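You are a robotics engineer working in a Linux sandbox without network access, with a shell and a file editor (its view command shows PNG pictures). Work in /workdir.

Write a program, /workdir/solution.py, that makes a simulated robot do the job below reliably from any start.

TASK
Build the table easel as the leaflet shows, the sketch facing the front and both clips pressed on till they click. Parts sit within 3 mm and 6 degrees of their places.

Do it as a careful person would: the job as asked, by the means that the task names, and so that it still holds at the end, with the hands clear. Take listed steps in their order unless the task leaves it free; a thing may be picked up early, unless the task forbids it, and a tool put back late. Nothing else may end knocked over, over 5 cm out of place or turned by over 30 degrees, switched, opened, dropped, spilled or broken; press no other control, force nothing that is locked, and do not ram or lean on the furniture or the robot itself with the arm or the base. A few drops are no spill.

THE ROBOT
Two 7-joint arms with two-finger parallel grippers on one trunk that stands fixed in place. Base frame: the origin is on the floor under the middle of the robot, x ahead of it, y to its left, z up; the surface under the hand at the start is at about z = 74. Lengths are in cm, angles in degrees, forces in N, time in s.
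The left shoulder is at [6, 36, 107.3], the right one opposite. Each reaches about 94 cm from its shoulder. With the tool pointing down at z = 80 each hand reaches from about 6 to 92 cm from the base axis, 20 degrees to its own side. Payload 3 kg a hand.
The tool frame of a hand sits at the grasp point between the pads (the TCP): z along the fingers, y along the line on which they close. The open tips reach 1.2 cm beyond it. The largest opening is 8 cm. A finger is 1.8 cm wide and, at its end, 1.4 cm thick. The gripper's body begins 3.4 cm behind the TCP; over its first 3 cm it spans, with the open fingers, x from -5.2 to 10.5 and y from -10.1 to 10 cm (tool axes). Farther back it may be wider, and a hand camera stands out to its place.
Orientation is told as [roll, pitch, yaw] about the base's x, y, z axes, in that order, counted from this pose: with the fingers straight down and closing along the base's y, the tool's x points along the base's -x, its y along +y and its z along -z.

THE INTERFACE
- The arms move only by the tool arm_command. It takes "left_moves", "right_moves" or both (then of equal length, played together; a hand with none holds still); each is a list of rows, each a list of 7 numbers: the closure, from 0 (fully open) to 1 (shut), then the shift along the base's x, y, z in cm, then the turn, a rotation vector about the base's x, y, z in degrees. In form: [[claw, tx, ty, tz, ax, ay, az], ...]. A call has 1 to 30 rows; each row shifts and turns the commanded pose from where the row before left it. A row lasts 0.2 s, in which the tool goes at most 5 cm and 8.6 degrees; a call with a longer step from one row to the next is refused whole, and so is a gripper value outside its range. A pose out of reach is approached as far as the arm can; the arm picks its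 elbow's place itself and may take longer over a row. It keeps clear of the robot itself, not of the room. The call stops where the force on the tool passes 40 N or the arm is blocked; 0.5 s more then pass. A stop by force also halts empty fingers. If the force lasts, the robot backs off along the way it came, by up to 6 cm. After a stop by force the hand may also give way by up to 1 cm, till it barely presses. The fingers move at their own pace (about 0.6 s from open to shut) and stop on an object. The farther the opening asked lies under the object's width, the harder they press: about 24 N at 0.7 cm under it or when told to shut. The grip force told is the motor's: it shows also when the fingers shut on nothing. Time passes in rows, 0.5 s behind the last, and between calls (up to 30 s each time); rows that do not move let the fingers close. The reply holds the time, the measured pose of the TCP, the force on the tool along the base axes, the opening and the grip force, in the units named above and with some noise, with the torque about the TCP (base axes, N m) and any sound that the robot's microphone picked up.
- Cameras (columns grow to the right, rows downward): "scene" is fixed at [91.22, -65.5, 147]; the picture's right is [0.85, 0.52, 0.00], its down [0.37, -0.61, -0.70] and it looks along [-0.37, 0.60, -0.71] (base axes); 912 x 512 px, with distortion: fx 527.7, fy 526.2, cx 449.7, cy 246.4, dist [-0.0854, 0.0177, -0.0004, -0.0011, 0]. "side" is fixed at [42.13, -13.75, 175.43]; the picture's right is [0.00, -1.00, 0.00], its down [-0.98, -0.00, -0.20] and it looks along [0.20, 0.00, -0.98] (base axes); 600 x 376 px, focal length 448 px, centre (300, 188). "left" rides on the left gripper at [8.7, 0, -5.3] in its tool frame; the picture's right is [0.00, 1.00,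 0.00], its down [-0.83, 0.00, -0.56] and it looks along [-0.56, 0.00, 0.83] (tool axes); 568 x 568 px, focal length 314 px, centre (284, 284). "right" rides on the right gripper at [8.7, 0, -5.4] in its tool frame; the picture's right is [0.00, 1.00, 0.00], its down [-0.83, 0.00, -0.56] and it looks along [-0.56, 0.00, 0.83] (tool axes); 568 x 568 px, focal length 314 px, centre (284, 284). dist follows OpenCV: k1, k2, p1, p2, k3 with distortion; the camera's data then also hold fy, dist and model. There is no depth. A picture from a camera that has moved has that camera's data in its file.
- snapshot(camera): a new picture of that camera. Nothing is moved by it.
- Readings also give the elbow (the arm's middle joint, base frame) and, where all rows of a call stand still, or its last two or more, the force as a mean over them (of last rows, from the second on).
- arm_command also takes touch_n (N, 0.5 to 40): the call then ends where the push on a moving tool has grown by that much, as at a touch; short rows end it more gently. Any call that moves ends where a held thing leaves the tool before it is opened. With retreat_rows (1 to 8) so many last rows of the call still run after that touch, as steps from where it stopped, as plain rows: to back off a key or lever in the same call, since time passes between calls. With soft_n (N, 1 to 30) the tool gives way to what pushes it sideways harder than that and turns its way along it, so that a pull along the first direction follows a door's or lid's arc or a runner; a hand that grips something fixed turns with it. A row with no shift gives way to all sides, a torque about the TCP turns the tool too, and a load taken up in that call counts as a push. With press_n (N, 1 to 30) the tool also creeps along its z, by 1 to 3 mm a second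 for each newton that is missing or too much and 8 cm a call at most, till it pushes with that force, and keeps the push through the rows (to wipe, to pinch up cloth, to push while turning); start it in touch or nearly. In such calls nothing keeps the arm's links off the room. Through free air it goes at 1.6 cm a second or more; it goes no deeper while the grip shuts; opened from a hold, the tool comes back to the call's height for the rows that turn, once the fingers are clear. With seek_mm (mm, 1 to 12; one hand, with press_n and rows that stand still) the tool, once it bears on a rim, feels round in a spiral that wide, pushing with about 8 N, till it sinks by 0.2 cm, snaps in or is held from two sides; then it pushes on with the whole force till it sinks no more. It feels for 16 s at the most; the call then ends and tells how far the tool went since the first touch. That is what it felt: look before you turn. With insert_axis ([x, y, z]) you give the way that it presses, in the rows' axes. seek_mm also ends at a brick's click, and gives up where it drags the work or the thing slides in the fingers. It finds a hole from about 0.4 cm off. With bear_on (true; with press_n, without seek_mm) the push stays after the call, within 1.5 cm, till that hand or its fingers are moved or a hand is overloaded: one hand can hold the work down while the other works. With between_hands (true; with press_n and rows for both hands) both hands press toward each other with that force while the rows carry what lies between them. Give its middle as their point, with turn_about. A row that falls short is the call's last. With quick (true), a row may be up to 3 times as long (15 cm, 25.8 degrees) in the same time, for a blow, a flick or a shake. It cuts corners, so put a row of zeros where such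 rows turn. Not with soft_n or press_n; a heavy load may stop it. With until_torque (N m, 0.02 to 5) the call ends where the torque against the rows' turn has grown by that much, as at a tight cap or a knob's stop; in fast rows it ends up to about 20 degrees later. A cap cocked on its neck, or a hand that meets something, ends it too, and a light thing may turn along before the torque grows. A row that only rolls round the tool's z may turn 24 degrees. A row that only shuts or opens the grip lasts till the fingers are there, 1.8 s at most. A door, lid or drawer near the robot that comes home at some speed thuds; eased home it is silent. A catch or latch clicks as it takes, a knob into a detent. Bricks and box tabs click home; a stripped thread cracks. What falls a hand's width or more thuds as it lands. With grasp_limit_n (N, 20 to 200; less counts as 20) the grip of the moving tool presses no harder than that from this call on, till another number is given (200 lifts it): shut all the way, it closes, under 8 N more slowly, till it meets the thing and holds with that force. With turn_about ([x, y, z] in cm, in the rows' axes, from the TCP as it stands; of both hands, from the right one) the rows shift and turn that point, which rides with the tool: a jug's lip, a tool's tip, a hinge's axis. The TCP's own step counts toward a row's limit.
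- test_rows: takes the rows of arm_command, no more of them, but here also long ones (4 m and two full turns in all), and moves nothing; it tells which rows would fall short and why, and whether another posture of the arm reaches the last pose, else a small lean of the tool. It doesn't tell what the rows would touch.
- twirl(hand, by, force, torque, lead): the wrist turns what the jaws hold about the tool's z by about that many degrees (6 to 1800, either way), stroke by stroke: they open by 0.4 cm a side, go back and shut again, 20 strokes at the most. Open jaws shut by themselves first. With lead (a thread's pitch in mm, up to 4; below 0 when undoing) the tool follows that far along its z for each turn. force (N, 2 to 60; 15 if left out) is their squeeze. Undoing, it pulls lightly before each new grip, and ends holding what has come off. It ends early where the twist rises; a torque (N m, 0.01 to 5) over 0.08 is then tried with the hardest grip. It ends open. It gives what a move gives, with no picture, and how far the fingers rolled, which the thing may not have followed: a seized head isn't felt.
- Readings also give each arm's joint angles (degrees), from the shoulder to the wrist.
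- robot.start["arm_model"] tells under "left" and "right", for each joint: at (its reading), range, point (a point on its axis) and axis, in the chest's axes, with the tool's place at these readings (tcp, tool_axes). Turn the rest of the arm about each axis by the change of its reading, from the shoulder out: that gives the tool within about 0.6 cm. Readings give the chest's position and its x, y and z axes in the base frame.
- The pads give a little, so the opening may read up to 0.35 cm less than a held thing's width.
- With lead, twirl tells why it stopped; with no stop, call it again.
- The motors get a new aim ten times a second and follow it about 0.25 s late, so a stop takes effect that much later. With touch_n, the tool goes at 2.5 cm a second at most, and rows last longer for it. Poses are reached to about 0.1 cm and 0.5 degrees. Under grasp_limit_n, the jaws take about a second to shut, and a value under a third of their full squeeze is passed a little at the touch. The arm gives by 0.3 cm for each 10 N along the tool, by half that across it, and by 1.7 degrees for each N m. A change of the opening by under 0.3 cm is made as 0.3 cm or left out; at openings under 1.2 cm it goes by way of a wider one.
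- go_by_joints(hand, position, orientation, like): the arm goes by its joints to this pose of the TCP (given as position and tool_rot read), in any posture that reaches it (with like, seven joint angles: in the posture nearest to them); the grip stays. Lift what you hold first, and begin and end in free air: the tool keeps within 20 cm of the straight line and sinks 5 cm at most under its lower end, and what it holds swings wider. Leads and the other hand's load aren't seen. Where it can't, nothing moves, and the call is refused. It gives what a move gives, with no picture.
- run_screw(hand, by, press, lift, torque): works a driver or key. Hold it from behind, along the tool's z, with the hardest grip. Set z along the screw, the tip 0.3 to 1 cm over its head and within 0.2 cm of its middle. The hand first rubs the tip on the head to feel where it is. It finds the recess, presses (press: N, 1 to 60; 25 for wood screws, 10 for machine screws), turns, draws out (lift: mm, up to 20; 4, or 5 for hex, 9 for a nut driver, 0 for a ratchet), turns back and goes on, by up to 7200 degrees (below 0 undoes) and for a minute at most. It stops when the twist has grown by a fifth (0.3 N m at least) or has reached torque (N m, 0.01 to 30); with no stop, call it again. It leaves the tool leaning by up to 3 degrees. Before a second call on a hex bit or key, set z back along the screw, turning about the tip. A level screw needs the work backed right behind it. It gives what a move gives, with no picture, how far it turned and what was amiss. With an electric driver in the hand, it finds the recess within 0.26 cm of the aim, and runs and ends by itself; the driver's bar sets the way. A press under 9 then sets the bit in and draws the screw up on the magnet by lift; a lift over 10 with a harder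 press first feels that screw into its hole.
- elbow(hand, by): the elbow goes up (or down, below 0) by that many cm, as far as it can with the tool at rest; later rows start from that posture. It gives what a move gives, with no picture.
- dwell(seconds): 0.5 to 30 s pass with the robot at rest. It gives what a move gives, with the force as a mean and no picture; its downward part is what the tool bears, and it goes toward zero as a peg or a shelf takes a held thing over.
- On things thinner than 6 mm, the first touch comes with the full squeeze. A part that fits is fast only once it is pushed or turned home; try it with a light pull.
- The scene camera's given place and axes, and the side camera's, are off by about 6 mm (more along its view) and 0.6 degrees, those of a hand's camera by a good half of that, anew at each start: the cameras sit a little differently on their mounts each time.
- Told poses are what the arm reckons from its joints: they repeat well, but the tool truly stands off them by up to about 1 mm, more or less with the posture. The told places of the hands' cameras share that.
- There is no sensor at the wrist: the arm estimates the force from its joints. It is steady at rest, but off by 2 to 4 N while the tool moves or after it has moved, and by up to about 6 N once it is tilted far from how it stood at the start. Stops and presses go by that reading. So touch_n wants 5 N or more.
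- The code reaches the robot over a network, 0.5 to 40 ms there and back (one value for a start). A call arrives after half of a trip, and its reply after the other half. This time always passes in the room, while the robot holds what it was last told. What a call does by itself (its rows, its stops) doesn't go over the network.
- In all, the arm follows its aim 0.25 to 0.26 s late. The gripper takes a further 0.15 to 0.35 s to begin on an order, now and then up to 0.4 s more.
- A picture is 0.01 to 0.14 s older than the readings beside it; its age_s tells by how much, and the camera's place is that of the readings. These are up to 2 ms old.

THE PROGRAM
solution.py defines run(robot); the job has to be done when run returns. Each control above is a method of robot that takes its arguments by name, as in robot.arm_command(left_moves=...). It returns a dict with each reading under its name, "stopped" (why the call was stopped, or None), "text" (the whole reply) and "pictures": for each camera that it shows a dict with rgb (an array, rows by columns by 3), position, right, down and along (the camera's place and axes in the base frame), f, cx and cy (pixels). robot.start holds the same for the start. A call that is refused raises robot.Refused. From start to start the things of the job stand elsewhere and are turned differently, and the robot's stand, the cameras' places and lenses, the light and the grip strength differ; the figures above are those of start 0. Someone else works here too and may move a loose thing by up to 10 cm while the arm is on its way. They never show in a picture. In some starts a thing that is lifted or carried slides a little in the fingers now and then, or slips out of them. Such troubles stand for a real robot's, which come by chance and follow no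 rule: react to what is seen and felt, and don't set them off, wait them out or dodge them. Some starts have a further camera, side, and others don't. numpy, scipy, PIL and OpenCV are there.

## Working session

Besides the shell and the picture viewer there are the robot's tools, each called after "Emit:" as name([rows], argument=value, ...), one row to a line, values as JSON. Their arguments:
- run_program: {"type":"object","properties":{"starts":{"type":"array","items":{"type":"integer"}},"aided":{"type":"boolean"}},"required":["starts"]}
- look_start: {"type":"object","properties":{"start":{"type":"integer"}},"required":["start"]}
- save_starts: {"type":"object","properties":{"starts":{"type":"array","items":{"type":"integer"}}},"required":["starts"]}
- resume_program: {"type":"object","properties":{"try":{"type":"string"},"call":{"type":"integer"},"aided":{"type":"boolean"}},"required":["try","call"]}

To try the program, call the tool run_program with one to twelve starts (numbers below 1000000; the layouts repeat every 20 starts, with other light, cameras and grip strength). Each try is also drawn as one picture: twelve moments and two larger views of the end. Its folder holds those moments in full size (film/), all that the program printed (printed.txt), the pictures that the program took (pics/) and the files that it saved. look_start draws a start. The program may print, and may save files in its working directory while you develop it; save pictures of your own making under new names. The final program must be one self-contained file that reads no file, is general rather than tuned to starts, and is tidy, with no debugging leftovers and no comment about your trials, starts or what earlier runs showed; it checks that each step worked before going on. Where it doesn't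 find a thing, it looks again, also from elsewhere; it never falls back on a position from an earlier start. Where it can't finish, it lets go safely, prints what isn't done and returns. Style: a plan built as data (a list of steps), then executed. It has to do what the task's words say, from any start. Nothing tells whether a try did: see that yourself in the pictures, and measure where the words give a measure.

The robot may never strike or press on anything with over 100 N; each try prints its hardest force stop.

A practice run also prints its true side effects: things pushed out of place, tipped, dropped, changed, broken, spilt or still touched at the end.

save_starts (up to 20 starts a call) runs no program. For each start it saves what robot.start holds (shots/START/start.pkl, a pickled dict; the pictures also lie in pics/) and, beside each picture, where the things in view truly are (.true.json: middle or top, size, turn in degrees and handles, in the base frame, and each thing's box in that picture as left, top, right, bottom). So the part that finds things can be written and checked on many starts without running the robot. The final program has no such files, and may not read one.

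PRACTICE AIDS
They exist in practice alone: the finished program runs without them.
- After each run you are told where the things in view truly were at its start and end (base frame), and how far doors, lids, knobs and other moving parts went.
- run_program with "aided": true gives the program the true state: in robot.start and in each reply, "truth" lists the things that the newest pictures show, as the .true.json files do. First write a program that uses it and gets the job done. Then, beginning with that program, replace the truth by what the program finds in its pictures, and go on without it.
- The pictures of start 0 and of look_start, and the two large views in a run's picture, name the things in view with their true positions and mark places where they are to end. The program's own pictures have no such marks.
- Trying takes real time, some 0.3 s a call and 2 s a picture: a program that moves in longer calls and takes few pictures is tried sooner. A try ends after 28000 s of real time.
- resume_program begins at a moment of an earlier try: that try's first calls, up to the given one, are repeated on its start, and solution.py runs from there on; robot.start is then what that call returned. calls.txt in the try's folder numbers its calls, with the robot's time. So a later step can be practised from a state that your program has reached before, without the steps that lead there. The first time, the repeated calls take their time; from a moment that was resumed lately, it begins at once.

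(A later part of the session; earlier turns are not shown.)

```bash
cd /workdir && cat src/a_*.py src/b_*.py src/c_*.py
```

```text
"""Builds the table easel: sides, rails, ledge, board, clips and cup, in the leaflet's order.

The hand cameras find the parts by colour, then fit the edges of their models. Every part is
measured again in the fingers, against its seat, before it is put in, and checked afterwards.
Lengths are in cm and poses are 4 x 4 matrices.
"""
import functools
import itertools
from collections import namedtuple

import cv2
import numpy as np
from scipy import ndimage
from scipy.spatial import cKDTree
from scipy.spatial.distance import cdist
from scipy.spatial.transform import Rotation

# ---------------------------------------------------------------------------- poses

X, Y, Z = np.eye(3)
TOOL_DOWN = np.diag([-1.0, 1.0, -1.0])


def pose(position=(0, 0, 0), axes=np.eye(3)):
    result = np.eye(4)
    result[:3, :3], result[:3, 3] = axes, position
    return result


def turn(axis, degrees):
    return Rotation.from_rotvec(np.radians(degrees) * np.asarray(axis, float)).as_matrix()


def inverse(frame):
    return pose(-frame[:3, :3].T @ frame[:3, 3], frame[:3, :3].T)


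def apply(frame, points):
    return np.asarray(points, float) @ frame[:3, :3].T + frame[:3, 3]


def shifted(frame, shift):
    return pose(frame[:3, 3] + shift, frame[:3, :3])


def from_twist(twist):
    """Pose from a shift and a rotation vector in radians."""
    return pose(twist[:3], Rotation.from_rotvec(twist[3:]).as_matrix())


def to_twist(frame):
    return np.r_[frame[:3, 3], Rotation.from_matrix(frame[:3, :3]).as_rotvec()]


def difference(a, b):
    """Distance in cm and angle in degrees between two poses."""
    twist = to_twist(inverse(a) @ b)
    return np.linalg.norm(twist[:3]), np.degrees(np.linalg.norm(twist[3:]))


def unit(vector):
    return vector / np.maximum(np.linalg.norm(vector, axis=-1, keepdims=True), 1e-9)


# ---------------------------------------------------------------------------- solids

BLOCK_EDGES = [(i, i | bit) for bit in (1, 2, 4) for i in range(8) if not i & bit]
BLOCK_FACES = [[i for i in range(8) if bool(i & bit) == far] for bit in (4, 2, 1) for far in (False, True)]


def block(x, y, z):
    """The eight corners of a box with the given ranges."""
    return np.array(list(itertools.product(x, y, z)), float)


def taper(x, y, z, top_x=None, top_y=None):
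    """A block whose second z face has other ranges than its first."""
    corners = block(x, y, z)
    corners[1::2] = block(top_x or x, top_y or y, z)[1::2]
    return corners


def carved(x, y, height, pockets):
    """Blocks of a slab with pockets, each given as (x range, y range, height of its floor)."""
    blocks = []
    cuts = sorted({*x, *(v for pocket in pockets for v in pocket[0])})
    for strip in zip(cuts, cuts[1:]):
        start = y[0]
        for _, span, floor in sorted((p for p in pockets if p[0][0] < np.mean(strip) < p[0][1]),
                                     key=lambda p: p[1]):
            blocks += [block(strip, (start, span[0]), (0, height)), block(strip, span, (0, floor))]
            start = span[1]
        blocks.append(block(strip, (start, y[1]), (0, height)))
    return [b for b in blocks if np.ptp(b, axis=0).min() > 1e-6]


def around(middle, width):
    return middle - width / 2, middle + width / 2


class Solid:
    """A union of convex blocks."""

    def __init__(self, blocks):
        self.blocks = np.array(blocks)
        faces = self.blocks[:, BLOCK_FACES]
        normals = unit(np.cross(faces[:, :, 3] - faces[:, :, 0], faces[:, :, 2] - faces[:, :, 1]))
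        outward = faces.mean(2) - self.blocks.mean(1)[:, None]
        self.normals = normals * np.sign((normals * outward).sum(-1, keepdims=True))
        self.offsets = (self.normals * faces.mean(2)).sum(-1)
        self.corners = self.blocks.reshape(-1, 3)
        self.low, self.high = self.corners.min(0), self.corners.max(0)
        self.middle = (self.low + self.high) / 2
        self.radius = np.linalg.norm(self.high - self.low) / 2

    def distance(self, points):
        """A lower bound of each point's distance from the solid, negative inside."""
        beyond = np.asarray(points) @ self.normals.reshape(-1, 3).T - self.offsets.ravel()
        return beyond.reshape(*beyond.shape[:-1], -1, 6).max(-1).min(-1)

    def hit(self, origin, rays):
        """Where each ray first enters the solid, in lengths of that ray."""
        slope = rays @ self.normals.reshape(-1, 3).T
        slope[np.abs(slope) < 1e-9] = 1e-9
        at = (self.offsets.ravel() - self.normals.reshape(-1, 3) @ origin) / slope
        enter = np.where(slope < 0, at, -np.inf).reshape(len(rays), -1, 6).max(-1)
        leave = np.where(slope > 0, at, np.inf).reshape(len(rays), -1, 6).min(-1)
        return np.where((leave - enter > 5e-4) & (enter > 0), enter, np.inf).min(-1)

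    def skin(self, spacing):
        """Points on the outer surface and their normals."""
        points, normals = [], []
        for corners, face_normals in zip(self.blocks, self.normals):
            for face, normal in zip(BLOCK_FACES, face_normals):
                a, b, c, d = corners[face]
                u, v = ((np.arange(n) + 0.5) / n for n in
                        np.ceil(np.linalg.norm([b - a, c - a], axis=1) / spacing))
                u, v = (w.reshape(-1, 1) for w in np.meshgrid(u, v))
                grid = (a * (1 - u) + b * u) * (1 - v) + (c * (1 - u) + d * u) * v
                grid = grid[self.distance(grid + 0.01 * normal) > 0]
                points.append(grid)
                normals.append(np.tile(normal, (len(grid), 1)))
        return np.vstack(points), np.vstack(normals)

    def creases(self):
        """The straight edges of the surface, as pairs of ends."""
        angles = (np.arange(16) + 0.3) * np.pi / 8
        lines = {}
        for corners in self.blocks:
            for i, j in BLOCK_EDGES:
                way = unit(corners[j] - corners[i])
                length = np.linalg.norm(corners[j] - corners[i])
                cuts = np.unique(np.clip((self.corners - corners[i]) @ way, 0, length).round(5))
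                u = unit(np.cross(way, np.eye(3)[np.abs(way).argmin()]))
                ring = 0.01 * (np.outer(np.cos(angles), u) + np.outer(np.sin(angles), np.cross(way, u)))
                for a, b in zip(cuts, cuts[1:]):
                    inside = (self.distance(corners[i] + way * (a + b) / 2 + ring) < 0).sum()
                    if inside not in (0, 7, 8, 9, 16):
                        at = corners[i] @ way
                        key = tuple(np.r_[way, corners[i] - at * way].round(4) + 0.0)
                        lines.setdefault(key, []).append([at + a, at + b])
        edges = []
        for key, spans in lines.items():
            merged = []
            for a, b in sorted(spans):
                if merged and a <= merged[-1][1] + 1e-3:
                    merged[-1][1] = max(merged[-1][1], b)
                else:
                    merged.append([a, b])
            edges += [np.array(key[3:]) + np.outer(span, key[:3]) for span in merged]
        return np.array(edges)

    def outline(self, spacing):
        """Points along all edges and over the faces, for clearance tests."""
        edges = [np.linspace(a, b, int(np.linalg.norm(b - a) / spacing) + 2) for a, b in self.creases()]
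        return np.vstack(edges + [self.skin(2 * spacing)[0]])


def flipped(blocks, height):
    return [b[[1, 0, 3, 2, 5, 4, 7, 6]] * (1, 1, -1) + (0, 0, height) for b in blocks]


def mirrored(blocks):
    return blocks + [b[[2, 3, 0, 1, 6, 7, 4, 5]] * (1, -1, 1) for b in blocks]


# ---------------------------------------------------------------------------- the kit

class Kind:
    """A sort of part. Its origin is under its middle; x runs to the easel's right, y to its back."""

    def __init__(self, name, colour, blocks, symmetry=1, sheet=None):
        self.name, self.colour, self.solid = name, colour, Solid(blocks)
        self.edges = self.solid.creases()
        self.skin, self.skin_normals = self.solid.skin(0.5)
        self.papered = np.zeros(len(self.skin), bool)
        if sheet is not None:
            self.edges = np.vstack([self.edges, sheet[[(0, 1), (1, 5), (5, 4), (4, 0)]]])
            self.papered = Solid([sheet]).distance(self.skin) < 0
        self.outline = self.solid.outline(0.5)
        self.twins = [pose(axes=turn(Z, 360 * i / symmetry)) for i in range(symmetry)]


THICK = around(0, 0.9)
BASE = Kind("base", "red wood", carved(around(0, 24), around(0, 15), 2.0, [
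    (around(-8.5, 1.0), around(0, 12.1), 0.8),
    (around(3.5, 1.0), around(0, 12.1), 0.8),
    (around(9.2, 3.7), around(3.0, 3.7), 0.8)]))
SIDE = Kind("side", "pale wood", [
    block(THICK, (-6, -5.5), (0, 4.3)),
    block(THICK, (-5.5, 3.6), (0, 3.6)),
    taper(THICK, (-2.35, 3.6), (3.6, 13.6), top_y=(0.4, 3.6)),
    taper(THICK, (0.4, 1.7), (13.6, 15), top_y=(0.785, 1.7)),
    block(THICK, (2.7, 3.6), (13.6, 15)),
    block(THICK, (3.6, 4.3), (0, 4.6)),
    block(THICK, (4.3, 5.3), (0, 3.2)),
    block(THICK, (5.3, 6), (0, 4.6))])
RAIL = Kind("rail", "pale wood", flipped(carved(around(0, 16), THICK, 2.8, [
    (around(x, 1.02), THICK, 1.4) for x in (-6, 6)]), 2.8), symmetry=2)
LEDGE = Kind("ledge", "red wood", flipped(carved(around(0, 19), around(0, 2.9), 1.6, [
    (around(x, 1.06), around(0, 2.9), 1.0) for x in (-6, 6)]), 1.6)
    + [b + (0, 0, 1.6) for b in carved(around(0, 19), (-1.45, 0.55), 0.7, [
        (around(0, 18.05), (-1.1, 0.2), 0.0)])])
BOARD = Kind("board", "brown wood", carved(around(0, 19), around(0, 0.6), 15.5, [
    (around(x, 3.2), around(0, 0.6), 15.0) for x in (-5.5, 5.5)]),
    sheet=block(around(0, 17.1), (-0.33, -0.29), (1.05, 14.45)))
CLIP = Kind("clip", "red", flipped(carved(around(0, 3), around(0, 1.3), 2.6, [
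    (around(0, 3), around(0, 0.7), 1.2)]), 2.6), symmetry=2)
CUP = Kind("cup", "blue", carved(around(0, 3.6), around(0, 3.6), 6.0, [
    (around(0, 3.1), around(0, 3.1), 0.3)]), symmetry=4)
RACK = Kind("rack", "dark wood", carved(around(0, 17), around(0, 25), 1.8, [
    *((around(x, 1.04), around(5, 12.2), 0.6) for x in (-4, 4)),
    *((around(0, 16.2), around(y, 1.04), 0.8) for y in (-5, -10))]))
HOLDER = Kind("holder", "dark wood", carved(around(0, 20), around(0, 12), 2.0, [
    (around(0, 19.2), around(4, 0.74), 0.5)]) + [block(around(0, 14), around(-3.2, 0.6), (2, 4))])

# What the stands are made to hold, and where.
STORED = {
    RACK: [(SIDE, pose((x, 5, 0.6))) for x in (-4, 4)] + [(RAIL, pose((0, y, 0.8))) for y in (-5, -10)],
    HOLDER: [(BOARD, pose((0, 4, 0.5)))] + [(CLIP, pose((x, -3.2, 2.6))) for x in (-4, 4)],
}


# ---------------------------------------------------------------------------- things and pictures

TABLE = 74.0
# Shades of each material: logarithms of red to green, blue to green and brightness, against the table's.
SHADES = {
    "table": [(0, 0, 0), (0, 0, -0.6), (0.04, 0.02, 0.25)],
    "paper": [(0.18, 0.05, 0.7), (0.18, 0.03, 0.2), (0.17, 0.03, -0.5), (0.14, 0, -1.3)],
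    "red wood": [(0.55, -0.15, -0.2), (0.48, -0.06, -0.1), (0.4, 0.02, 0.1), (0.32, 0.08, 0.35),
                 (0.55, -0.2, -1.0), (0.68, -0.2, -1.2), (0.45, -0.2, -1.3)],
    "pale wood": [(0.34, -0.18, 0.3), (0.36, -0.25, -0.1), (0.38, -0.33, -0.4), (0.36, -0.35, -0.9)],
    "brown wood": [(0.39, -0.12, 0), (0.4, -0.24, -0.6)],
    "dark wood": [(0.34, -0.05, -0.2), (0.35, -0.1, -0.6), (0.35, -0.2, -0.9), (0.33, -0.18, -1.3)],
    "red": [(0.62, 0.12, 0.3), (0.78, 0.08, 0.1), (0.93, 0.03, -0.1), (1.08, 0, -0.2), (1.25, -0.05, -0.3),
            (0.9, -0.15, -0.9), (1.08, -0.18, -1.0), (1.27, -0.2, -1.0)],
    "blue": [(-0.03, 0.27, -0.1), (-0.15, 0.38, -0.4), (-0.33, 0.47, -0.7), (-0.28, 0.32, -1.1), (-0.2, 0.17, -1.6)],
}
SHADE_SPREAD = np.float32([0.06, 0.06, 0.35])


class Thing:
    """One part and where it is believed to be: on its own, or in a hand."""

    def __init__(self, kind, frame):
        self.kind, self.frame, self.hand = kind, frame, None

    @property
    def pose(self):
        return self.hand.tool @ self.frame if self.hand else self.frame

    def middle(self):
        return apply(self.pose, self.kind.solid.middle)

    def pass_to(self, hand):
        self.frame, self.hand = inverse(hand.tool) @ self.pose if hand else self.pose, hand


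def finger_blocks(gap, margin=0.0):
    y, m = gap / 2, margin
    return mirrored([block((-0.9 - m, 0.9 + m), (y - m, y + 1.4 + m), (-1.0 - m, 1.2 + m)),
                     taper((-1.05 - m, 1.05 + m), (y + 1.0 - m, y + 2.6 + m), (-3.6, -1.0),
                           top_x=(-0.9 - m, 0.9 + m), top_y=(y + 0.6 - m, y + 1.5 + m))])


def camera_pose(picture):
    axes = np.c_[picture["right"], picture["down"], picture["along"]]
    return pose(picture["position"], Rotation.from_matrix(axes).as_matrix())


class View:
    """A picture from a hand's camera."""

    def __init__(self, picture, hand, gap):
        self.hand, self.f = hand, picture["f"]
        self.centre = np.array([picture["cx"], picture["cy"]]) - 0.5
        self.rgb = np.asarray(picture["rgb"], np.float32)
        self.tool = camera_pose(picture) @ inverse(hand.told_mount)
        self.fingers = Solid(finger_blocks(gap, 0.12) + [block((-2.2, 2.4), (-11, 11), (-6, -3.2))])
        logs = np.log(cv2.GaussianBlur(self.rgb, (0, 0), 0.8) + 8)
        self.shades = logs @ np.float32([[1, 0, 1 / 3], [-1, -1, 1 / 3], [0, 1, 1 / 3]])
        self.likenesses = None

    def camera(self):
        return self.tool @ self.hand.mount

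    def project(self, points):
        return self.centre + self.f * points[..., :2] / np.maximum(points[..., 2:], 0.5)

    def rays(self, pixels):
        return np.concatenate([(pixels - self.centre) / self.f, np.ones_like(pixels[..., :1])], axis=-1)

    def contains(self, pixels, border=5):
        return ((pixels > border) & (pixels < np.array(self.rgb.shape[1::-1]) - 1 - border)).all(-1)

    def likeness(self, colour):
        """How much each pixel looks like this material, from 0 to 1."""
        if self.likenesses is None:
            shades = ((self.shades - self.hand.table_shade) / SHADE_SPREAD).reshape(-1, 3)
            square, odds = (shades * shades) @ np.ones(3, np.float32), {}
            for name, typical in SHADES.items():
                nearest = np.min([t @ t - shades @ (2 * t) for t in np.float32(typical) / SHADE_SPREAD], axis=0)
                odds[name] = (1 + (square + nearest).reshape(self.rgb.shape[:2]) / 5) ** -4
            best = np.max(list(odds.values()), axis=0) + 1e-3
            self.likenesses = {name: value / best for name, value in odds.items()}
        return self.likenesses[colour]

    def edges_near(self, pixels, normals, reach, colour, inside):
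        """The offsets and strengths of the strongest edges on the line across each point."""
        steps = np.arange(-reach - 3, reach + 4)
        lines = pixels[:, None] + steps[:, None] * normals[:, None]
        along = (normals @ [[0, 1], [-1, 0]])[:, None]
        profile = sum(sample(self.rgb, lines + k * along) for k in (-1.5, 0, 1.5)) / 3
        slope = np.linalg.norm(profile[:, 3:-1] - profile[:, 1:-3], axis=-1)
        before, here, after = slope[:, :-2], slope[:, 1:-1], slope[:, 2:]
        peak = (here >= before) & (here > after) & self.contains(lines[:, 3:-3], 1)
        offsets = steps[3:-3] + 0.5 * (before - after) / np.minimum(before - 2 * here + after, -1e-3) * peak
        contrast = (here / (8 + 0.08 * np.linalg.norm(profile[:, 3:-3], axis=-1))) ** 2
        like = sample(self.likeness(colour), lines)
        strengths = peak * contrast / (1 + contrast)
        for side, within in zip((like[:, :-6] + like[:, 1:-5], like[:, 5:-1] + like[:, 6:]), inside):
            strengths = strengths * np.where(within[:, None], 0.3 + 0.35 * side, 1 - 0.15 * side)
        best = np.argsort(-strengths, axis=1)[:, :3 + reach // 4]
        return np.take_along_axis(offsets, best, 1), np.take_along_axis(strengths, best, 1)


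def sample(image, pixels):
    """The image's values at a two-dimensional array of pixel places."""
    return cv2.remap(image, pixels.astype(np.float32), None, cv2.INTER_LINEAR)


def first_hit(solids, rays):
    """Where rays from the camera first meet one of these solids, each given with its pose in the camera."""
    first, ways = np.full(len(rays), np.inf), unit(rays)
    for solid, frame in solids:
        centre = apply(frame, solid.middle)
        near = centre @ centre - (ways @ centre) ** 2 < solid.radius ** 2
        if near.any():
            first[near] = np.minimum(first[near], solid.hit(inverse(frame)[:3, 3], rays[near] @ frame[:3, :3]))
    return first
```

```bash
cd /workdir && cat src/d_*.py src/e_*.py
```

```text
# ---------------------------------------------------------------------------- fitting edges

class Unknown:
    """A small motion of something about a frame, with the spread expected of it."""

    def __init__(self, frame, shift, degrees):
        self.frame = frame
        self.spread = np.r_[np.broadcast_to(shift, 3), np.radians(np.broadcast_to(degrees, 3))]
        self.twist = np.zeros(6)

    def motion(self):
        return self.frame @ from_twist(self.twist) @ inverse(self.frame)


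def at_rest(thing, shift, degrees):
    """A part may have slid and turned on what it stands on; a thin one may lean in its slot."""
    if thing.pose[2, 2] < 0.9:
        return Unknown(pose(thing.middle()), (shift, shift, 0.05), (0.3, 0.3, degrees))
    leaning = np.where(thing.kind.solid.high[1::-1] < 0.7, min(degrees, 2), 0.12)
    return Unknown(thing.pose, (shift, shift, 0.04), (*leaning, degrees))


def in_fingers(shift, degrees):
    """A part may slide along the pads and turn about their middle, but hardly otherwise."""
    return Unknown(pose(0.3 * Z), (shift, 0.04, shift), (0.4, degrees, 0.4))


def loose(thing, shift, degrees):
    return Unknown(pose(thing.middle(), thing.pose[:3, :3]), shift, degrees)


class Fit:
    """Moves things, and if asked the cameras, till their edges lie on those of the pictures.

    `unknowns` maps each thing, hand (for its camera's mount) or view (for the arm's error in
    that picture) to an Unknown. Things that ride on another one name it in `carried`.
    """

    def __init__(self, views, unknowns, scene, carried=None):
        self.views, self.unknowns, self.carried = views, unknowns, carried or {}
        self.things = [key for key in unknowns if isinstance(key, Thing)]
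        self.things += [thing for thing in self.carried if thing not in unknowns]
        self.scene = list(dict.fromkeys(self.things + list(scene)))
        self.columns = {key: slice(6 * i, 6 * i + 6) for i, key in enumerate(unknowns)}
        self.spread = np.concatenate([u.spread for u in unknowns.values()] + [[]])

    def motion(self, key):
        return self.unknowns[key].motion() if key in self.unknowns else np.eye(4)

    def frames(self, view):
        """The tool's frame and the world's, as this view's camera has them."""
        tool = inverse(self.motion(view.hand) @ view.hand.mount)
        return tool, tool @ inverse(view.tool @ self.motion(view))

    def seen_pose(self, thing, view):
        tool, world = self.frames(view)
        if thing.hand is view.hand:
            return tool @ self.motion(thing) @ thing.frame
        return world @ self.motion(self.carried.get(thing)) @ self.motion(thing) @ thing.pose

    def slopes(self, thing, view, points, pull):
        """How each unknown moves the picture of these points along `pull`."""
        tool, world = self.frames(view)
        held = thing.hand is view.hand
        movers = [(thing, tool if held else world, 1), (view.hand, tool, -1)]
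        if not held:
            movers += [(view, tool, -1), (self.carried.get(thing), world, 1)]
        slopes = np.zeros((len(points), len(self.spread)))
        for key, parent, sign in movers:
            if key in self.unknowns:
                frame = parent @ self.unknowns[key].frame
                arm = points - apply(frame, self.unknowns[key].twist[:3])
                slopes[:, self.columns[key]] = sign * np.c_[pull @ frame[:3, :3],
                                                            np.cross(arm, pull) @ frame[:3, :3]]
        return slopes

    def hiders(self, view):
        return [(t.kind.solid, self.seen_pose(t, view)) for t in self.scene] + [(view.fingers, self.frames(view)[0])]

    def visible(self, view, points):
        """Which of these points, given in the camera's frame, are in the picture and not hidden."""
        keep = (points[:, 2] > 2) & view.contains(view.project(points))
        keep[keep] = first_hit(self.hiders(view), points[keep]) > 0.997
        return keep

    def samples(self, view, thing, spacing):
        """Visible points on a thing's edges: place, pixel, edge normal in the picture, edge number."""
        ends = apply(self.seen_pose(thing, view), thing.kind.edges)
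        numbers = np.flatnonzero(ends[:, :, 2].max(1) > 2)
        ends = ends[numbers]
        lengths = np.linalg.norm(np.diff(view.project(ends), axis=1)[:, 0], axis=1)
        counts = np.clip((lengths - 2) / spacing, 0, 60).round().astype(int)
        edge = np.repeat(np.arange(len(ends)), counts)
        part = (np.arange(len(edge)) - np.repeat(counts.cumsum() - counts, counts) + 1) / (counts[edge] + 1)
        way = ends[edge, 1] - ends[edge, 0]
        points = ends[edge, 0] + part[:, None] * way
        pixels = view.project(points)
        along = unit(view.project(points + 1e-3 * way) - pixels)
        keep = self.visible(view, points)
        return points[keep], pixels[keep], along[keep] @ [[0, 1], [-1, 0]], numbers[edge[keep]]

    def measure(self, reach, spacing, apart):
        """For every edge point: its slopes, and the offsets and strengths of the picture's edges near it."""
        rows = []
        for view in self.views:
            for thing in self.things:
                points, pixels, normals, edges = self.samples(view, thing, spacing)
                keep = uncrowded(pixels, normals, apart)
                points, pixels, normals, edges = points[keep], pixels[keep], normals[keep], edges[keep]
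                if len(points) < 3:
                    continue
                pull = np.c_[normals, -(normals * points[:, :2]).sum(1) / points[:, 2]] * view.f / points[:, 2:]
                frame = self.seen_pose(thing, view)
                inside = [np.isfinite(thing.kind.solid.hit(
                    inverse(frame)[:3, 3], view.rays(pixels + side * normals) @ frame[:3, :3])) for side in (-2, 2)]
                offsets, strengths = view.edges_near(pixels, normals, reach, thing.kind.colour, inside)
                rows.append(dict(view=view, thing=thing, pixels=pixels, normals=normals, edges=edges,
                                 offsets=offsets, strengths=strengths, scale=np.linalg.norm(pull, axis=1),
                                 slopes=self.slopes(thing, view, points, pull)))
        self.rows = rows
        if not rows:
            return None
        return [np.concatenate([row[name] for row in rows]) for name in ("slopes", "offsets", "strengths")]

    def twists(self):
        return np.concatenate([u.twist for u in self.unknowns.values()])

    def step(self, change):
        for key, unknown in self.unknowns.items():
            unknown.twist = unknown.twist + change[self.columns[key]]

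    def settle(self, data, change, widths):
        """Robust least squares from `change` on, each point drawn to its best edge nearby."""
        slopes, offsets, strengths = data
        rows, twists = np.arange(len(slopes)), self.twists()
        for width in widths:
            misses = offsets - (slopes @ change)[:, None]
            weights = strengths * np.exp(-0.5 * (misses / width) ** 2)
            best = weights.argmax(1)
            weight = weights[rows, best] / max(width, 1.0) ** 2
            normal = (slopes.T * weight) @ slopes + np.diag(self.spread ** -2)
            change = np.linalg.solve(normal, slopes.T @ (weight * offsets[rows, best]) - twists / self.spread ** 2)
        self.normal = normal
        return change, weights[rows, best].sum() - 0.5 * (((twists + change) / self.spread) ** 2).sum()

    def search(self, reach):
        """Tries many motions within the expected spread and takes the best."""
        data = self.measure(reach, 7, 0)
        if data is None:
            return self
        slopes, offsets, strengths = data
        width = max(1.5, reach / 9)
        table = (strengths[:, :, None] * np.exp(
            -0.5 * ((offsets[:, :, None] - np.arange(-reach - 1, reach + 2)) / width) ** 2)).max(1)
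        table[:, [0, -1]] = 0
        trials = np.random.default_rng(0).normal(size=(2500, len(self.spread))) * self.spread
        trials[0] = 0
        cells = np.clip(np.rint(trials @ slopes.T) + reach + 1, 0, 2 * reach + 2).astype(int)
        scores = table[np.arange(len(table)), cells].sum(1)
        seeds = trials[np.r_[0, np.argsort(-scores)[:14]]]
        widths = np.geomspace(1.5 * width, 1.1, 8)
        self.step(max((self.settle(data, seed, widths) for seed in seeds), key=lambda found: found[1])[0])
        return self

    def refine(self, rounds=((6, 2.5), (4, 1.2))):
        for reach, width in rounds:
            data = self.measure(reach, 4, 3.5)
            if data is not None:
                self.step(self.settle(data, np.zeros(len(self.spread)), np.geomspace(width, 0.8, 5))[0])
        return self

    def support(self):
        """For each thing, the share of its edge points that the pictures confirm, and their number."""
        self.measure(4, 4, 3.5)
        result = {}
        for thing in self.things:
            found = [(row["strengths"] * (np.abs(row["offsets"]) < 1.2)).max(1) > 0.25
                     for row in self.rows if row["thing"] is thing]
            found = np.concatenate(found) if found else np.zeros(0)
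            result[thing] = (found.sum() / max(len(found), 1), len(found))
        return result

    def colouring(self, thing):
        """How well the pictures show a thing's own colours on its faces, from 0 to 1."""
        kind, total, weight = thing.kind, 0.0, 1e-9
        for view in self.views:
            frame = self.seen_pose(thing, view)
            points = apply(frame, kind.skin)
            area = -(kind.skin_normals @ frame[:3, :3].T * unit(points)).sum(1) / (points ** 2).sum(1)
            keep = np.flatnonzero(area > 0)
            keep = keep[self.visible(view, points[keep])]
            if len(keep):
                own, paper = (sample(view.likeness(colour), view.project(points[keep])[None])[0]
                              for colour in (kind.colour, "paper"))
                total += np.where(kind.papered[keep], paper, own) @ area[keep]
                weight += area[keep].sum()
        return total / weight

    def quality(self, thing):
        share, count = self.support()[thing]
        return share * count / (count + 4) * self.colouring(thing)

    def commit(self):
        for thing in self.things:
            thing.frame = self.motion(self.carried.get(thing)) @ self.motion(thing) @ thing.frame
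        for key, unknown in self.unknowns.items():
            if isinstance(key, View):
                key.tool = key.tool @ unknown.motion()
            elif not isinstance(key, Thing):
                key.mount = unknown.motion() @ key.mount
            unknown.twist = np.zeros(6)
        return self


def uncrowded(pixels, normals, apart):
    """Leaves out the points that have another, parallel edge so near that the two blur together."""
    keep = np.ones(len(pixels), bool)
    if apart and len(pixels):
        i, j = cKDTree(pixels).query_pairs(apart + 1.5, output_type="ndarray").T
        across = np.abs(((pixels[i] - pixels[j]) * normals[i]).sum(1))
        crowded = (np.abs((normals[i] * normals[j]).sum(1)) > 0.9) & (across > 0.7) & (across < apart)
        keep[i[crowded]] = keep[j[crowded]] = False
    return keep


# ---------------------------------------------------------------------------- finding things

CELL = 0.4
FACES_UP = [np.eye(3), turn(X, 90), turn(X, -90), turn(X, 180), turn(Y, 90), turn(Y, -90)]


def table_shade(views):
    """The table's shade in one camera: that of the greenest part of what lies before the robot."""
    cells = np.array(list(itertools.product(range(40, 90), range(-35, 35), [TABLE])))
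    shades = []
    for view in views:
        points = apply(inverse(view.camera()), cells)
        shades.append(sample(view.shades, view.project(points[Fit([], {}, []).visible(view, points)])[None])[0])
    shades = np.vstack(shades)
    shade = np.median(shades[shades[:, 0] < np.percentile(shades[:, 0], 30)], axis=0)
    return np.median(shades[np.abs(shades - shade)[:, :2].max(1) < 0.07], axis=0)


def resting(kind):
    """The different ways in which a part can lie on a level top, each with its middle over the origin."""
    ways = []
    for axes in FACES_UP:
        size = np.abs(axes) @ (kind.solid.high - kind.solid.low)
        same = any(np.allclose(axes[2] @ twin[:3, :3], way[2, :3]) for way in ways for twin in kind.twins)
        if size[2] < 4 * size[:2].min() and not same:
            ways.append(pose(Z * size[2] / 2 - axes @ kind.solid.middle, axes))
    return ways


def apart(kind, a, b):
    """How far a part's corners lie apart in two poses; a turn that leaves it looking the same doesn't count."""
    corners = block(*zip(kind.solid.low, kind.solid.high))
    return min(np.linalg.norm(apply(a @ twin, corners) - apply(b, corners), axis=1).max() for twin in kind.twins)


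def crowded(thing, scene, share):
    """Whether more than this share of a thing would lie in the bulk of another one."""
    for other in scene:
        points = apply(inverse(other.pose) @ thing.pose, thing.kind.skin[::7])
        if other.hand is None and (other.kind.solid.distance(points) < 0.05).mean() > share:
            return True
    return False


class Chart:
    """What several pictures show on level planes over the table, as far as no known thing hides it."""

    def __init__(self, views, scene, x=(18, 116), y=(-70, 62)):
        self.views, self.scene = views, scene
        self.cells = np.stack(np.meshgrid(np.arange(*x, CELL), np.arange(*y, CELL), [0.0], indexing="ij"), -1)[:, :, 0]
        self.depths = []
        for view in views:
            pixels = np.stack(np.meshgrid(*(np.arange(0.0, n, 4) for n in view.rgb.shape[1::-1])), -1)
            depth = first_hit(Fit([], {}, scene).hiders(view), view.rays(pixels).reshape(-1, 3))
            depth = np.minimum(depth, 500).reshape(pixels.shape[:2]).astype(np.float32)
            self.depths.append(cv2.erode(depth, np.ones((3, 3))))

    def agreed(self, colour, height):
        """How well the pictures agree that each cell at this height is of this material.

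        Bare table speaks more against it than another colour does, which may be something in front.
        """
        logs, count = -0.5, 0.25
        for view, depth in zip(self.views, self.depths):
            points = apply(inverse(view.camera()), self.cells + Z * height)
            pixels = view.project(points)
            seen = view.contains(pixels) & (points[..., 2] > 2) & (points[..., 2] < sample(depth, pixels / 4) + 1)
            likeness = np.maximum(view.likeness(colour), 0.3 - 0.22 * view.likeness("table"))
            logs, count = logs + seen * sample(np.log(likeness), pixels), count + seen
        return np.exp(logs / count)

    def guesses(self, kind, ways, floors, count):
        """The poses at which the part's footprint best matches its colour."""
        found = []
        for way, floor in itertools.product(ways, floors):
            middle = apply(way, kind.solid.middle)
            layer = self.agreed(kind.colour, floor + middle[2]).astype(np.float32)
            half = int((kind.solid.radius + 2) / CELL)
            for yaw in range(0, 360, 4):
                placed = pose(axes=turn(Z, yaw)) @ way
                scores = cv2.filter2D(layer, -1, footprint(kind, placed, half), borderType=cv2.BORDER_REPLICATE)
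                peaks = np.argwhere((scores == cv2.dilate(scores, np.ones((7, 7)))) & (scores > 0.12))
                for i, j in sorted(peaks, key=lambda at: -scores[tuple(at)])[:4]:
                    found.append((scores[i, j], shifted(placed, self.cells[i, j] + Z * floor)))
        best = []
        for _, frame in sorted(found, key=lambda entry: -entry[0]):
            if (all(apart(kind, frame, other) > 0.25 * kind.solid.radius for other in best)
                    and not crowded(Thing(kind, frame), self.scene, 0.3)):
                best.append(frame)
            if len(best) == count:
                break
        return best

    def backdrop(self):
        """Points that fill the leaflets leaning at the back, the wall's distance, and the bare table's cells."""
        patches, _ = ndimage.label(ndimage.binary_erosion(self.agreed("table", TABLE) > 0.62))
        central = patches[:, np.abs(self.cells[0, :, 1]) < 25]
        bare = np.isin(patches, np.flatnonzero(np.bincount(central.ravel()) * CELL ** 2 > 20)) & (patches > 0)
        pale = cv2.blur(np.float32(self.agreed("paper", TABLE) > 0.4), (5, 11)) > 0.5
        xs, ys = self.cells[:, 0, 0], self.cells[0, :, 1]
        rows = np.flatnonzero(bare.sum(0) * CELL > 5)
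        fronts = np.full(len(ys), np.inf)
        for row in rows:
            ground = np.flatnonzero(bare[:, row])
            behind = np.flatnonzero(pale[:, row] & (xs > xs[ground[5]] + 25))
            fronts[row] = xs[behind[0] if len(behind) else ground[-1]]
        wall = np.percentile(fronts[rows], 92)
        fronts = ndimage.minimum_filter(ndimage.grey_opening(ndimage.median_filter(fronts, 7), 31), 9) - 0.6
        points = [(x, y, TABLE + z) for y, front in zip(ys[::4], fronts[::4]) if front < wall - 5
                  for z in np.arange(0, 29, 1.6) for x in np.arange(front + z / 1.65, min(front + 22, wall), 2.5)]
        return np.reshape(points, (-1, 3)), wall, self.cells[bare][:, :2]


def footprint(kind, frame, half):
    """Weights for matching: positive under the part, negative in a ring around it."""
    under = np.zeros((2 * half + 1,) * 2, np.uint8)
    for corners in apply(frame, kind.solid.blocks):
        hull = cv2.convexHull(np.rint(16 * (corners[:, 1::-1] / CELL + half)).astype(np.int32))
        cv2.fillConvexPoly(under, hull, 1, shift=4)
    away = cv2.distanceTransform(1 - under, cv2.DIST_L2, 3) * CELL
    ring = (away > 0.5) & (away < 1.8)
    return np.float32(under / under.sum() - ring / ring.sum())


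def mount_error(hand, cm, degrees):
    return Unknown(pose(hand.mount[:3, 3]), cm, degrees)


def pixels_for(cm, thing, views):
    """How many pixels this length takes up at the thing, in the nearest picture."""
    return int(np.clip(max(cm * v.f / np.linalg.norm(v.camera()[:3, 3] - thing.middle()) for v in views), 8, 30))


def recognise(kind, guesses, views, scene, load=(), hands=()):
    """Fits a part with its load at each guessed pose; gives the best quality and its fit.

    The cameras of the given hands are adjusted too.
    """
    best = 0.0, None
    for frame in guesses:
        thing = Thing(kind, frame)
        unknowns = {thing: at_rest(thing, 0.7, min(15, 30 / kind.solid.radius))}
        unknowns.update({hand: mount_error(hand, 0.35, 0.3) for hand in hands})
        riders = {Thing(rider, frame @ seat): thing for rider, seat in load}
        fit = Fit(views, unknowns, scene, riders).search(pixels_for(2.2, thing, views)).refine()
        best = max(best, (fit.quality(thing), fit), key=lambda entry: entry[0])
    return best
```

```bash
cd /workdir && cat src/f_*.py src/g_*.py src/h_*.py
```

```text
# ---------------------------------------------------------------------------- arms

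WIDEST = 8.0
EASY_POSTURE = np.array([10.0, 10.0, 0.0, 115.0, 0.0, 55.0, -45.0])


class Trouble(Exception):
    """A step did not go as planned."""


def reading_pose(reading, name):
    axes = Rotation.from_euler("xyz", reading[name + "_tool_rot"], degrees=True).as_matrix()
    return pose(reading[name + "_position"], axes @ TOOL_DOWN)


def between(a, b, part):
    """The pose that lies this part of the way from a to b."""
    spin = Rotation.from_matrix(b[:3, :3] @ a[:3, :3].T).as_rotvec()
    return pose(a[:3, 3] + part * (b[:3, 3] - a[:3, 3]), Rotation.from_rotvec(part * spin).as_matrix() @ a[:3, :3])


def divided(path, cm, degrees):
    """The path after its first pose, in steps no longer than these."""
    steps = []
    for a, b in zip(path, path[1:]):
        far, angle = difference(a, b)
        count = int(max(far / cm, angle / degrees)) + 1
        steps += [between(a, b, (i + 1) / count) for i in range(count)]
    return steps


class Chain:
    """The joints of one arm. Works on many postures at once."""

    def __init__(self, model, chest):
        self.at = np.array(model["at"])
        self.low, self.high = np.array(model["range"]).T
        self.points = apply(chest, model["point"])
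        self.axes = unit(np.array(model["axis"]) @ chest[:3, :3].T)
        self.tool = chest @ pose(model["tcp"], Rotation.from_matrix(np.transpose(model["tool_axes"])).as_matrix())

    def forward(self, postures):
        """Tool poses, and a point and the axis of every joint."""
        angles = np.radians(postures - self.at)
        frame = np.tile(np.eye(4), (len(angles), 1, 1))
        points, axes = [], []
        for angle, point, axis in zip(angles.T, self.points, self.axes):
            points.append(frame[:, :3, :3] @ point + frame[:, :3, 3])
            axes.append(frame[:, :3, :3] @ axis)
            joint = np.tile(np.eye(4), (len(angles), 1, 1))
            joint[:, :3, :3] = Rotation.from_rotvec(angle[:, None] * axis).as_matrix()
            joint[:, :3, 3] = point - joint[:, :3, :3] @ point
            frame = frame @ joint
        return frame @ self.tool, np.stack(points, 1), np.stack(axes, 1)

    def solve(self, targets, seeds=None, margin=7.0):
        """Postures with the elbow up for these tool poses, and which of them are reached."""
        targets = np.asarray(targets)
        low, high = self.low + margin, self.high - margin
        low[3] = 38.0
        postures = self.guess(targets) if seeds is None else np.array(seeds, float)
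        for step in range(40):
            postures = np.clip(postures, low, high)
            tools, points, axes = self.forward(postures)
            spin = Rotation.from_matrix(targets[:, :3, :3] @ tools[:, :3, :3].transpose(0, 2, 1)).as_rotvec()
            miss = np.c_[targets[:, :3, 3] - tools[:, :3, 3], 25 * spin]
            size = np.linalg.norm(miss, axis=1)
            if size.max() < 0.02 and step > 3:
                break
            slopes = np.concatenate([np.cross(axes, tools[:, None, :3, 3] - points), 25 * axes], axis=2)
            drift = np.radians(EASY_POSTURE - postures) * (0, 0, 0.2, 0, 0, 0, 0) * (step < 25)
            wanted = miss * np.minimum(1, 15 / (size + 1e-9))[:, None] - np.einsum("nj,njk->nk", drift, slopes)
            normal = slopes.transpose(0, 2, 1) @ slopes + 3 * np.eye(6)
            postures = postures + np.degrees(drift + (slopes @ np.linalg.solve(normal, wanted[:, :, None]))[:, :, 0])
        return postures, size < 0.15

    def guess(self, targets):
        """The easy posture, swung toward each target and with the hand rolled to suit it."""
        postures = np.tile(EASY_POSTURE, (len(targets), 1))
        way = targets[:, :3, 3] - 20 * targets[:, :3, 2] - self.points[0]
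        postures[:, 0] = np.degrees(np.arctan2(way[:, 1], way[:, 0])) * np.sign(self.axes[0, 2])
        tools, _, axes = self.forward(postures)
        spin = Rotation.from_matrix(targets[:, :3, :3] @ tools[:, :3, :3].transpose(0, 2, 1)).as_quat()
        roll = 2 * np.degrees(np.arctan2((spin[:, :3] * axes[:, 6]).sum(1), spin[:, 3]))
        postures[:, 6] += (roll + 180) % 360 - 180
        return postures


class Hand:
    """One arm with its gripper and camera."""

    def __init__(self, robot, name, readings):
        self.robot, self.name, self.readings = robot, name, readings
        chest = pose(readings["chest position"], np.transpose(readings["chest axes"]))
        self.chain = Chain(readings["arm_model"][name], chest)
        self.outward = np.sign(self.chain.points[0, 1])
        picture = robot.snapshot(camera=name)["pictures"][name]
        self.told_mount = inverse(self.tool) @ camera_pose(picture)
        self.mount = self.told_mount.copy()
        self.closure = max(0.0, 1 - self.gap / WIDEST)
        self.aim = self.tool
        self.table_shade = None

    @property
    def tool(self):
        return reading_pose(self.readings, self.name)

    @property
    def gap(self):
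        return self.readings[self.name + "_finger_gap"]

    @property
    def posture(self):
        return np.array(self.readings[self.name + "_joint angles"])

    @property
    def force(self):
        return np.array(self.readings[self.name + "_wrist_force"])

    def call(self, control, **arguments):
        reply = getattr(self.robot, control)(**arguments)
        self.readings.update(reply)
        return reply

    def rows(self, path):
        rows = []
        for a, b in zip([self.aim] + path, path):
            spin = Rotation.from_matrix(b[:3, :3] @ a[:3, :3].T).as_rotvec(degrees=True)
            rows.append([float(v) for v in (self.closure, *(b[:3, 3] - a[:3, 3]), *spin)])
        return rows

    def move(self, *waypoints, pace=4.5, settle=0, **options):
        """Goes through these tool poses and gives the reply to the last call."""
        rows = self.rows(divided([self.aim, *waypoints], pace, 8.0) + [waypoints[-1]] * settle)
        for first in range(0, len(rows), 30):
            reply = self.call("arm_command", **{self.name + "_moves": rows[first:first + 30]}, **options)
            if reply["stopped"]:
                break
        far, angle = difference(waypoints[-1], self.tool)
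        self.aim = between(waypoints[-1], self.tool, 1 if reply["stopped"] or far > 0.4 or angle > 1.5 else 0.25)
        return reply

    def stay(self, rows=1, **options):
        reply = self.call("arm_command", **{self.name + "_moves": [[float(self.closure)] + [0.0] * 6] * rows}, **options)
        if options or reply["stopped"]:
            self.aim = self.tool
        return reply

    def open_to(self, gap):
        self.closure = float(np.clip(1 - gap / WIDEST, 0, 1))
        return self.stay()

    def look(self):
        return View(self.robot.snapshot(camera=self.name)["pictures"][self.name], self, self.gap)

    def tool_for_camera(self, position, pitch, yaw):
        """The tool pose with the camera at this place; at pitch 34 it looks straight down."""
        axes = turn(Z, yaw) @ turn(Y, pitch) @ TOOL_DOWN
        return pose(np.asarray(position, float) - axes @ self.mount[:3, 3], axes)


# ---------------------------------------------------------------------------- keeping clear

GRIPPER = Solid([
    taper((-3.2, 3.2), (-10.3, 10.3), (-11, -3.4), top_x=(-2.1, 2.1)),
    block((-5.3, -2), (-1.6, 1.6), (-8.3, -4.5)),
    block((7.3, 11.2), (-1.4, 1.4), (-8.4, -4.4)),
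    taper((2, 5), (-0.6, 0.6), (-10.2, -6.6), top_x=(7, 9)),
    block((-4.5, 4.5), (-4.5, 4.5), (-22, -11)),
    block((-3.2, 3.2), (-8.6, 8.6), (-16, -11))])
GRIPPER_POINTS = GRIPPER.outline(1.0)
BALL = 6.5
ROOMY = 1.5


@functools.cache
def fingers(gap):
    return Solid(finger_blocks(gap))


def arm_balls(chain, posture):
    """The middles of balls that cover the wrist and the forearm."""
    (tool,), (points,), (axes,) = chain.forward(posture[None])
    wrist, forearm = points[4], unit(points[3] - points[4])
    spots = [wrist + along * forearm + across * axes[5] for along in (0, 9) for across in (-5, 0, 5)]
    return np.array(spots + [wrist + 18 * forearm, wrist + 27 * forearm, points[3], apply(tool, -20 * Z)])


def arm_points(chain, posture, tool, gap):
    """Points over a whole arm, for the other one to keep clear of."""
    ball = BALL * unit(Solid([block((-1, 1), (-1, 1), (-1, 1))]).skin(0.5)[0])
    return np.vstack([apply(tool, GRIPPER_POINTS), apply(tool, fingers(round(gap, 1)).corners),
                      *(middle + ball for middle in arm_balls(chain, posture))])


class Room:
    """What a hand and its load must keep clear of: the table, the wall and a cloud of points."""

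    def __init__(self, points, wall):
        self.points, self.wall = points, wall

    def plus(self, *clouds):
        return Room(np.vstack([self.points, *clouds]), self.wall)

    def clearance(self, solid, frame):
        """The distance of a solid at this pose from everything, as far as it is under 3 cm."""
        corners = apply(frame, solid.corners)
        near = self.points
        for axis, low, high in zip((2, 1, 0), corners.min(0)[::-1] - 3, corners.max(0)[::-1] + 3):
            near = near[(near[:, axis] > low) & (near[:, axis] < high)]
        return min(corners[:, 2].min() - TABLE, self.wall - 1.5 - corners[:, 0].max(),
                   solid.distance(apply(inverse(frame), near)).min() if len(near) else 3, 3)

    def arm_clearance(self, chain, posture):
        balls = arm_balls(chain, posture)
        near = self.points[self.points[:, 2] > balls[:, 2].min() - BALL - 3]
        nearest = cdist(balls, near).min() if len(near) else np.inf
        return min(nearest, balls[:, 2].min() - TABLE, self.wall - balls[:, 0].max()) - BALL

    def spare(self, tool, gap, load=None):
        """The clearances of the gripper's body, the fingers and the load: a solid and its pose in the tool."""
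        return np.array([self.clearance(GRIPPER, tool), self.clearance(fingers(round(gap, 1)), tool),
                         self.clearance(load[0], tool @ load[1]) if load else 3])

    def way_out(self, tool, legs, gap, load=None):
        """Follows legs, each a direction and a length, and goes on along the last until there is room.

        Gives the cost of the way's narrowness and the poses at its bends and its end.
        """
        tightest, path = np.full(3, np.inf), []
        for direction, length in legs:
            last = len(path) == len(legs) - 1
            for far in np.arange(0, 24, 1.5) if last else np.arange(0, length, 1.5):
                spare = self.spare(shifted(tool, far * direction), gap, load)
                tightest = np.minimum(tightest, spare)
                if (tightest < (0.3, 0.12, -0.2)).any():
                    return np.inf, None
                if last and far >= length and spare.min() >= ROOMY:
                    cost = np.maximum((ROOMY, 0.45, -1) - tightest, 0) ** 2 @ (0.6, 6, 0)
                    return cost, path + [shifted(tool, far * direction)]
            tool = shifted(tool, length * direction)
            path.append(tool)
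        return np.inf, None

    def route(self, hand, goal, gap, load=None):
        """Tool poses along the lowest way to a goal that keeps clear, or None."""
        chain, start = hand.chain, hand.tool
        (last,), (reached,) = chain.solve([goal])
        if not reached:
            return None
        at_ends = [self.spare(end, gap, load) - 0.4 for end in (start, goal)]
        for height in (0, *np.arange(min(start[2, 3], goal[2, 3]) + 4, 130, 4)):
            raised = [shifted(end, Z * max(height - end[2, 3], 0)) for end in (start, goal)]
            corners = [hand.posture, *chain.solve(raised, [hand.posture, last])[0], last]
            postures = np.vstack([np.linspace(a, b, int(np.abs(b - a).max() / 2) + 2)[1:]
                                  for a, b in zip(corners, corners[1:])])
            tools = chain.forward(postures)[0]
            needed = np.minimum(2.5, np.minimum(*(
                spare + 0.1 * np.linalg.norm(tools[:, :3, 3] - end[:3, 3], axis=1)[:, None]
                for spare, end in zip(at_ends, (start, goal)))))
            if all((self.spare(tool, gap, load) >= least).all() and self.arm_clearance(chain, posture) > 0
                   for tool, posture, least in zip(tools, postures, needed)):
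                return thinned([start, *tools[:-1], goal])
        return None


def thinned(path):
    """As few of a path's poses as leave each step within one row."""
    kept = [path[0]]
    for here, after in zip(path[1:], path[2:]):
        far, angle = difference(kept[-1], after)
        if far > 4.2 or angle > 7.8:
            kept.append(here)
    return kept[1:] + [path[-1]]


# ---------------------------------------------------------------------------- choosing a grip

# The tool's pose in the part's frame once it is held, and while the fingers close on it.
Grip = namedtuple("Grip", "tool closing width cost")

# Where each part can be pinched: the point between the pads, the line on which they close, the width, a cost.
PINCHES = {
    SIDE: [((0, 1.9, 13.0), X, 0.9, 0)],
    RAIL: [((x, 0, z), Y, 0.9, 0.3 * abs(x) + cost) for x in (0, -0.6, 0.6, -3, 3, -7.5, 7.5)
           for z, cost in ((1.8, 0), (2.6, 0.4))]
    + [((x, y, 1.4), Z, 2.8, 1 + 0.1 * abs(x)) for x in (0, -4.3, 4.3, -7.3, 7.3) for y in (-0.95, 0.95)],
    LEDGE: [((x, 0, z), Y, 2.9, 0.1 * abs(x) + z - 1.5) for x in (0, -4, 4, -8.3, 8.3, -8.8, 8.8) for z in (1.5, 1.8)],
    BOARD: [((x, 0, 14.1), Y, 0.6, 0.2 * abs(x)) for x in (0, -2.5, 2.5, -8.3, 8.3)],
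    CLIP: [((0, 0, 2.0), Y, 1.3, 0)],
    CUP: [(x * np.cross(across, Z) + z * Z, across, 3.6, 0.3 * abs(x) + cost) for across in (X, Y)
          for x in (0, -1.1, 1.1) for z, cost in ((4.6, 0), (5.3, 0.3), (6.0, 0.8))]
    + [(y * across + 5.2 * Z, across, 0.25, 2) for across in (X, Y) for y in (-1.675, 1.675)],
}
# A light bar that stands close to something may be taken askew: it tips into line with the pads.
SKEWS = {RAIL: (0, -15, 15), LEDGE: (0, -12, 12)}


@functools.cache
def grips(kind):
    """All grips on a part: each pinch from every direction, with the camera to either side."""
    found = []
    for (point, across, width, cost), skew in itertools.product(PINCHES[kind], SKEWS.get(kind, (0,))):
        for way, degrees in itertools.product((across, -across), np.arange(0, 360, 7.5)):
            along = turn(across, degrees) @ (Y if across is Z else -Z)
            axes = np.c_[np.cross(way, along), way, along]
            if not skew or (across is Y and along[2] < -0.8):
                found.append(Grip(pose(point, axes), pose(point, turn(X, skew) @ axes), width, cost + abs(skew) / 5))
    return found


def lean(tool):
    return np.degrees(np.arccos(np.clip(-tool[..., 2, 2], -1, 1)))


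def strain(hand, tools, most_lean=62):
    """Postures for these tool poses and what each costs; out of reach costs without end."""
    tools = np.asarray(tools)
    postures, costs = np.zeros((len(tools), 7)), np.full(len(tools), np.inf)
    upright = lean(tools) < most_lean
    if upright.any():
        found, reached = hand.chain.solve(tools[upright])
        room = np.minimum(found - hand.chain.low, hand.chain.high - found).min(1)
        cost = (lean(tools[upright]) / 35) ** 2 + (np.maximum(25 - room, 0) / 12) ** 2
        cost += (np.maximum(60 - found[:, 3], 0) / 15) ** 2 + (np.maximum(np.abs(found[:, 4]) - 40, 0) / 50) ** 2
        cost += np.maximum(-hand.outward * tools[upright, 1, 3], 0) / 25
        postures[upright], costs[upright] = found, np.where(reached, cost, np.inf)
    return postures, costs


def cheapest(options, extra_cost, count=1, limit=14.0):
    """The best of some (cost, option) pairs, with a further cost that is worked out only where it can matter."""
    best = []
    for cost, option in sorted(options, key=lambda entry: entry[0]):
        if cost >= limit:
            break
        cost += extra_cost(option)
        if cost < limit:
            best = sorted(best + [(cost, option)], key=lambda entry: entry[0])[:count]
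            limit = best[-1][0] if len(best) == count else limit
    return best


class Site:
    """A pose from which a part is taken or to which it is put, with the ways to it for a hand.

    The part comes out of it along `out`, and is free once it has gone as far as `depth`.
    """

    def __init__(self, kind, frame, room, out=Z, depth=1.5, taking=False):
        self.kind, self.frame, self.room, self.out, self.depth, self.taking = kind, frame, room, out, depth, taking
        self.known = {}

    def tool(self, grip):
        return self.frame @ (grip.closing if self.taking else grip.tool)

    def gap(self, grip):
        return grip.width + (1.6 if self.taking else 1.0)

    def strains(self, hand, some):
        return strain(hand, [self.tool(grip) for grip in some])[1]

    def ways(self, grip):
        """The cost of the narrowness here, the empty hand's way out, and the loaded hand's."""
        tool = self.tool(grip)
        if tool.tobytes() not in self.known:
            back, load = -tool[:3, 2], (self.kind.solid, inverse(grip.tool))
            full = self.room.plus(apply(self.frame, self.kind.outline))
            cost, empty = full.way_out(tool, [(back, 6)], self.gap(grip))
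            free = (self.out, self.depth + 0.4)
            choices = [[free, (way, 1.5)] for way in (self.out, back)] if empty else []
            loaded = min((self.room.way_out(tool, legs, grip.width, load) for legs in choices),
                         key=lambda found: found[0], default=(np.inf, None))
            self.known[tool.tobytes()] = cost + loaded[0], empty, loaded[1]
        return self.known[tool.tobytes()]

    def cost(self, hand, grip):
        cost, empty, loaded = self.ways(grip)
        if cost < np.inf:
            postures, reached = hand.chain.solve([self.tool(grip), *empty, *loaded])
            if (not reached.all() or np.ptp(postures, axis=0).max() > 90
                    or min(self.room.arm_clearance(hand.chain, posture) for posture in postures) < 1):
                return np.inf
        return cost

    def shortlist(self, hands, count):
        """The cheapest hands and grips for this site alone."""
        some = grips(self.kind)
        options = [(grip.cost + cost, (hand, grip)) for hand in hands
                   for grip, cost in zip(some, self.strains(hand, some))]
        return cheapest(options, lambda option: self.cost(*option), count)


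def direct(hands, sources, seats):
    """The cheapest way to take a part at one of the sources and put it straight on one of the seats."""
    options = []
    for hand in hands:
        some = grips(sources[0].kind)
        there = [seat.strains(hand, some) for seat in seats]
        for source in sources:
            here = source.strains(hand, some) + [grip.cost for grip in some]
            options += [(cost, (hand, grip, source, seat)) for seat, costs in zip(seats, there)
                        for grip, cost in zip(some, here + costs) if cost < np.inf]

    def narrowness(option):
        hand, grip, source, seat = option
        return np.inf if seat.ways(grip)[0] == np.inf else source.cost(hand, grip) + seat.cost(hand, grip)
    return cheapest(options, narrowness)


def by_way_of(hands, source, seats, spots):
    """The cheapest pair of moves that sets the part down at one of the spots and takes it again."""
    firsts = source.shortlist(hands, 10)
    seconds = [(cost, hand, grip, seat) for seat in seats for cost, (hand, grip) in seat.shortlist(hands, 5)]
    if not (firsts and seconds and spots):
        return []
    downs = [Site(source.kind, spot, source.room, depth=0.5) for spot in spots]
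    ups = [Site(source.kind, spot, source.room, depth=0.5, taking=True) for spot in spots]
    putting = np.array([cost + strain(hand, [site.tool(grip) for site in downs])[1] for cost, (hand, grip) in firsts])
    taking = np.array([cost + strain(hand, [site.tool(grip) for site in ups])[1] for cost, hand, grip, _ in seconds])
    least = putting.min(0) + taking.min(0)
    chosen = {}

    def narrowness(i):
        down = cheapest(zip(putting[:, i], (first[1] for first in firsts)), lambda way: downs[i].cost(*way))
        up = down and cheapest(zip(taking[:, i], (second[1:3] for second in seconds)), lambda way: ups[i].cost(*way))
        chosen[i] = down and (*down[0][1], source, downs[i])
        return down[0][0] + up[0][0] - least[i] if up else np.inf
    return [(cost, chosen[i]) for cost, i in cheapest(zip(least, range(len(spots))), narrowness, limit=24)]
```

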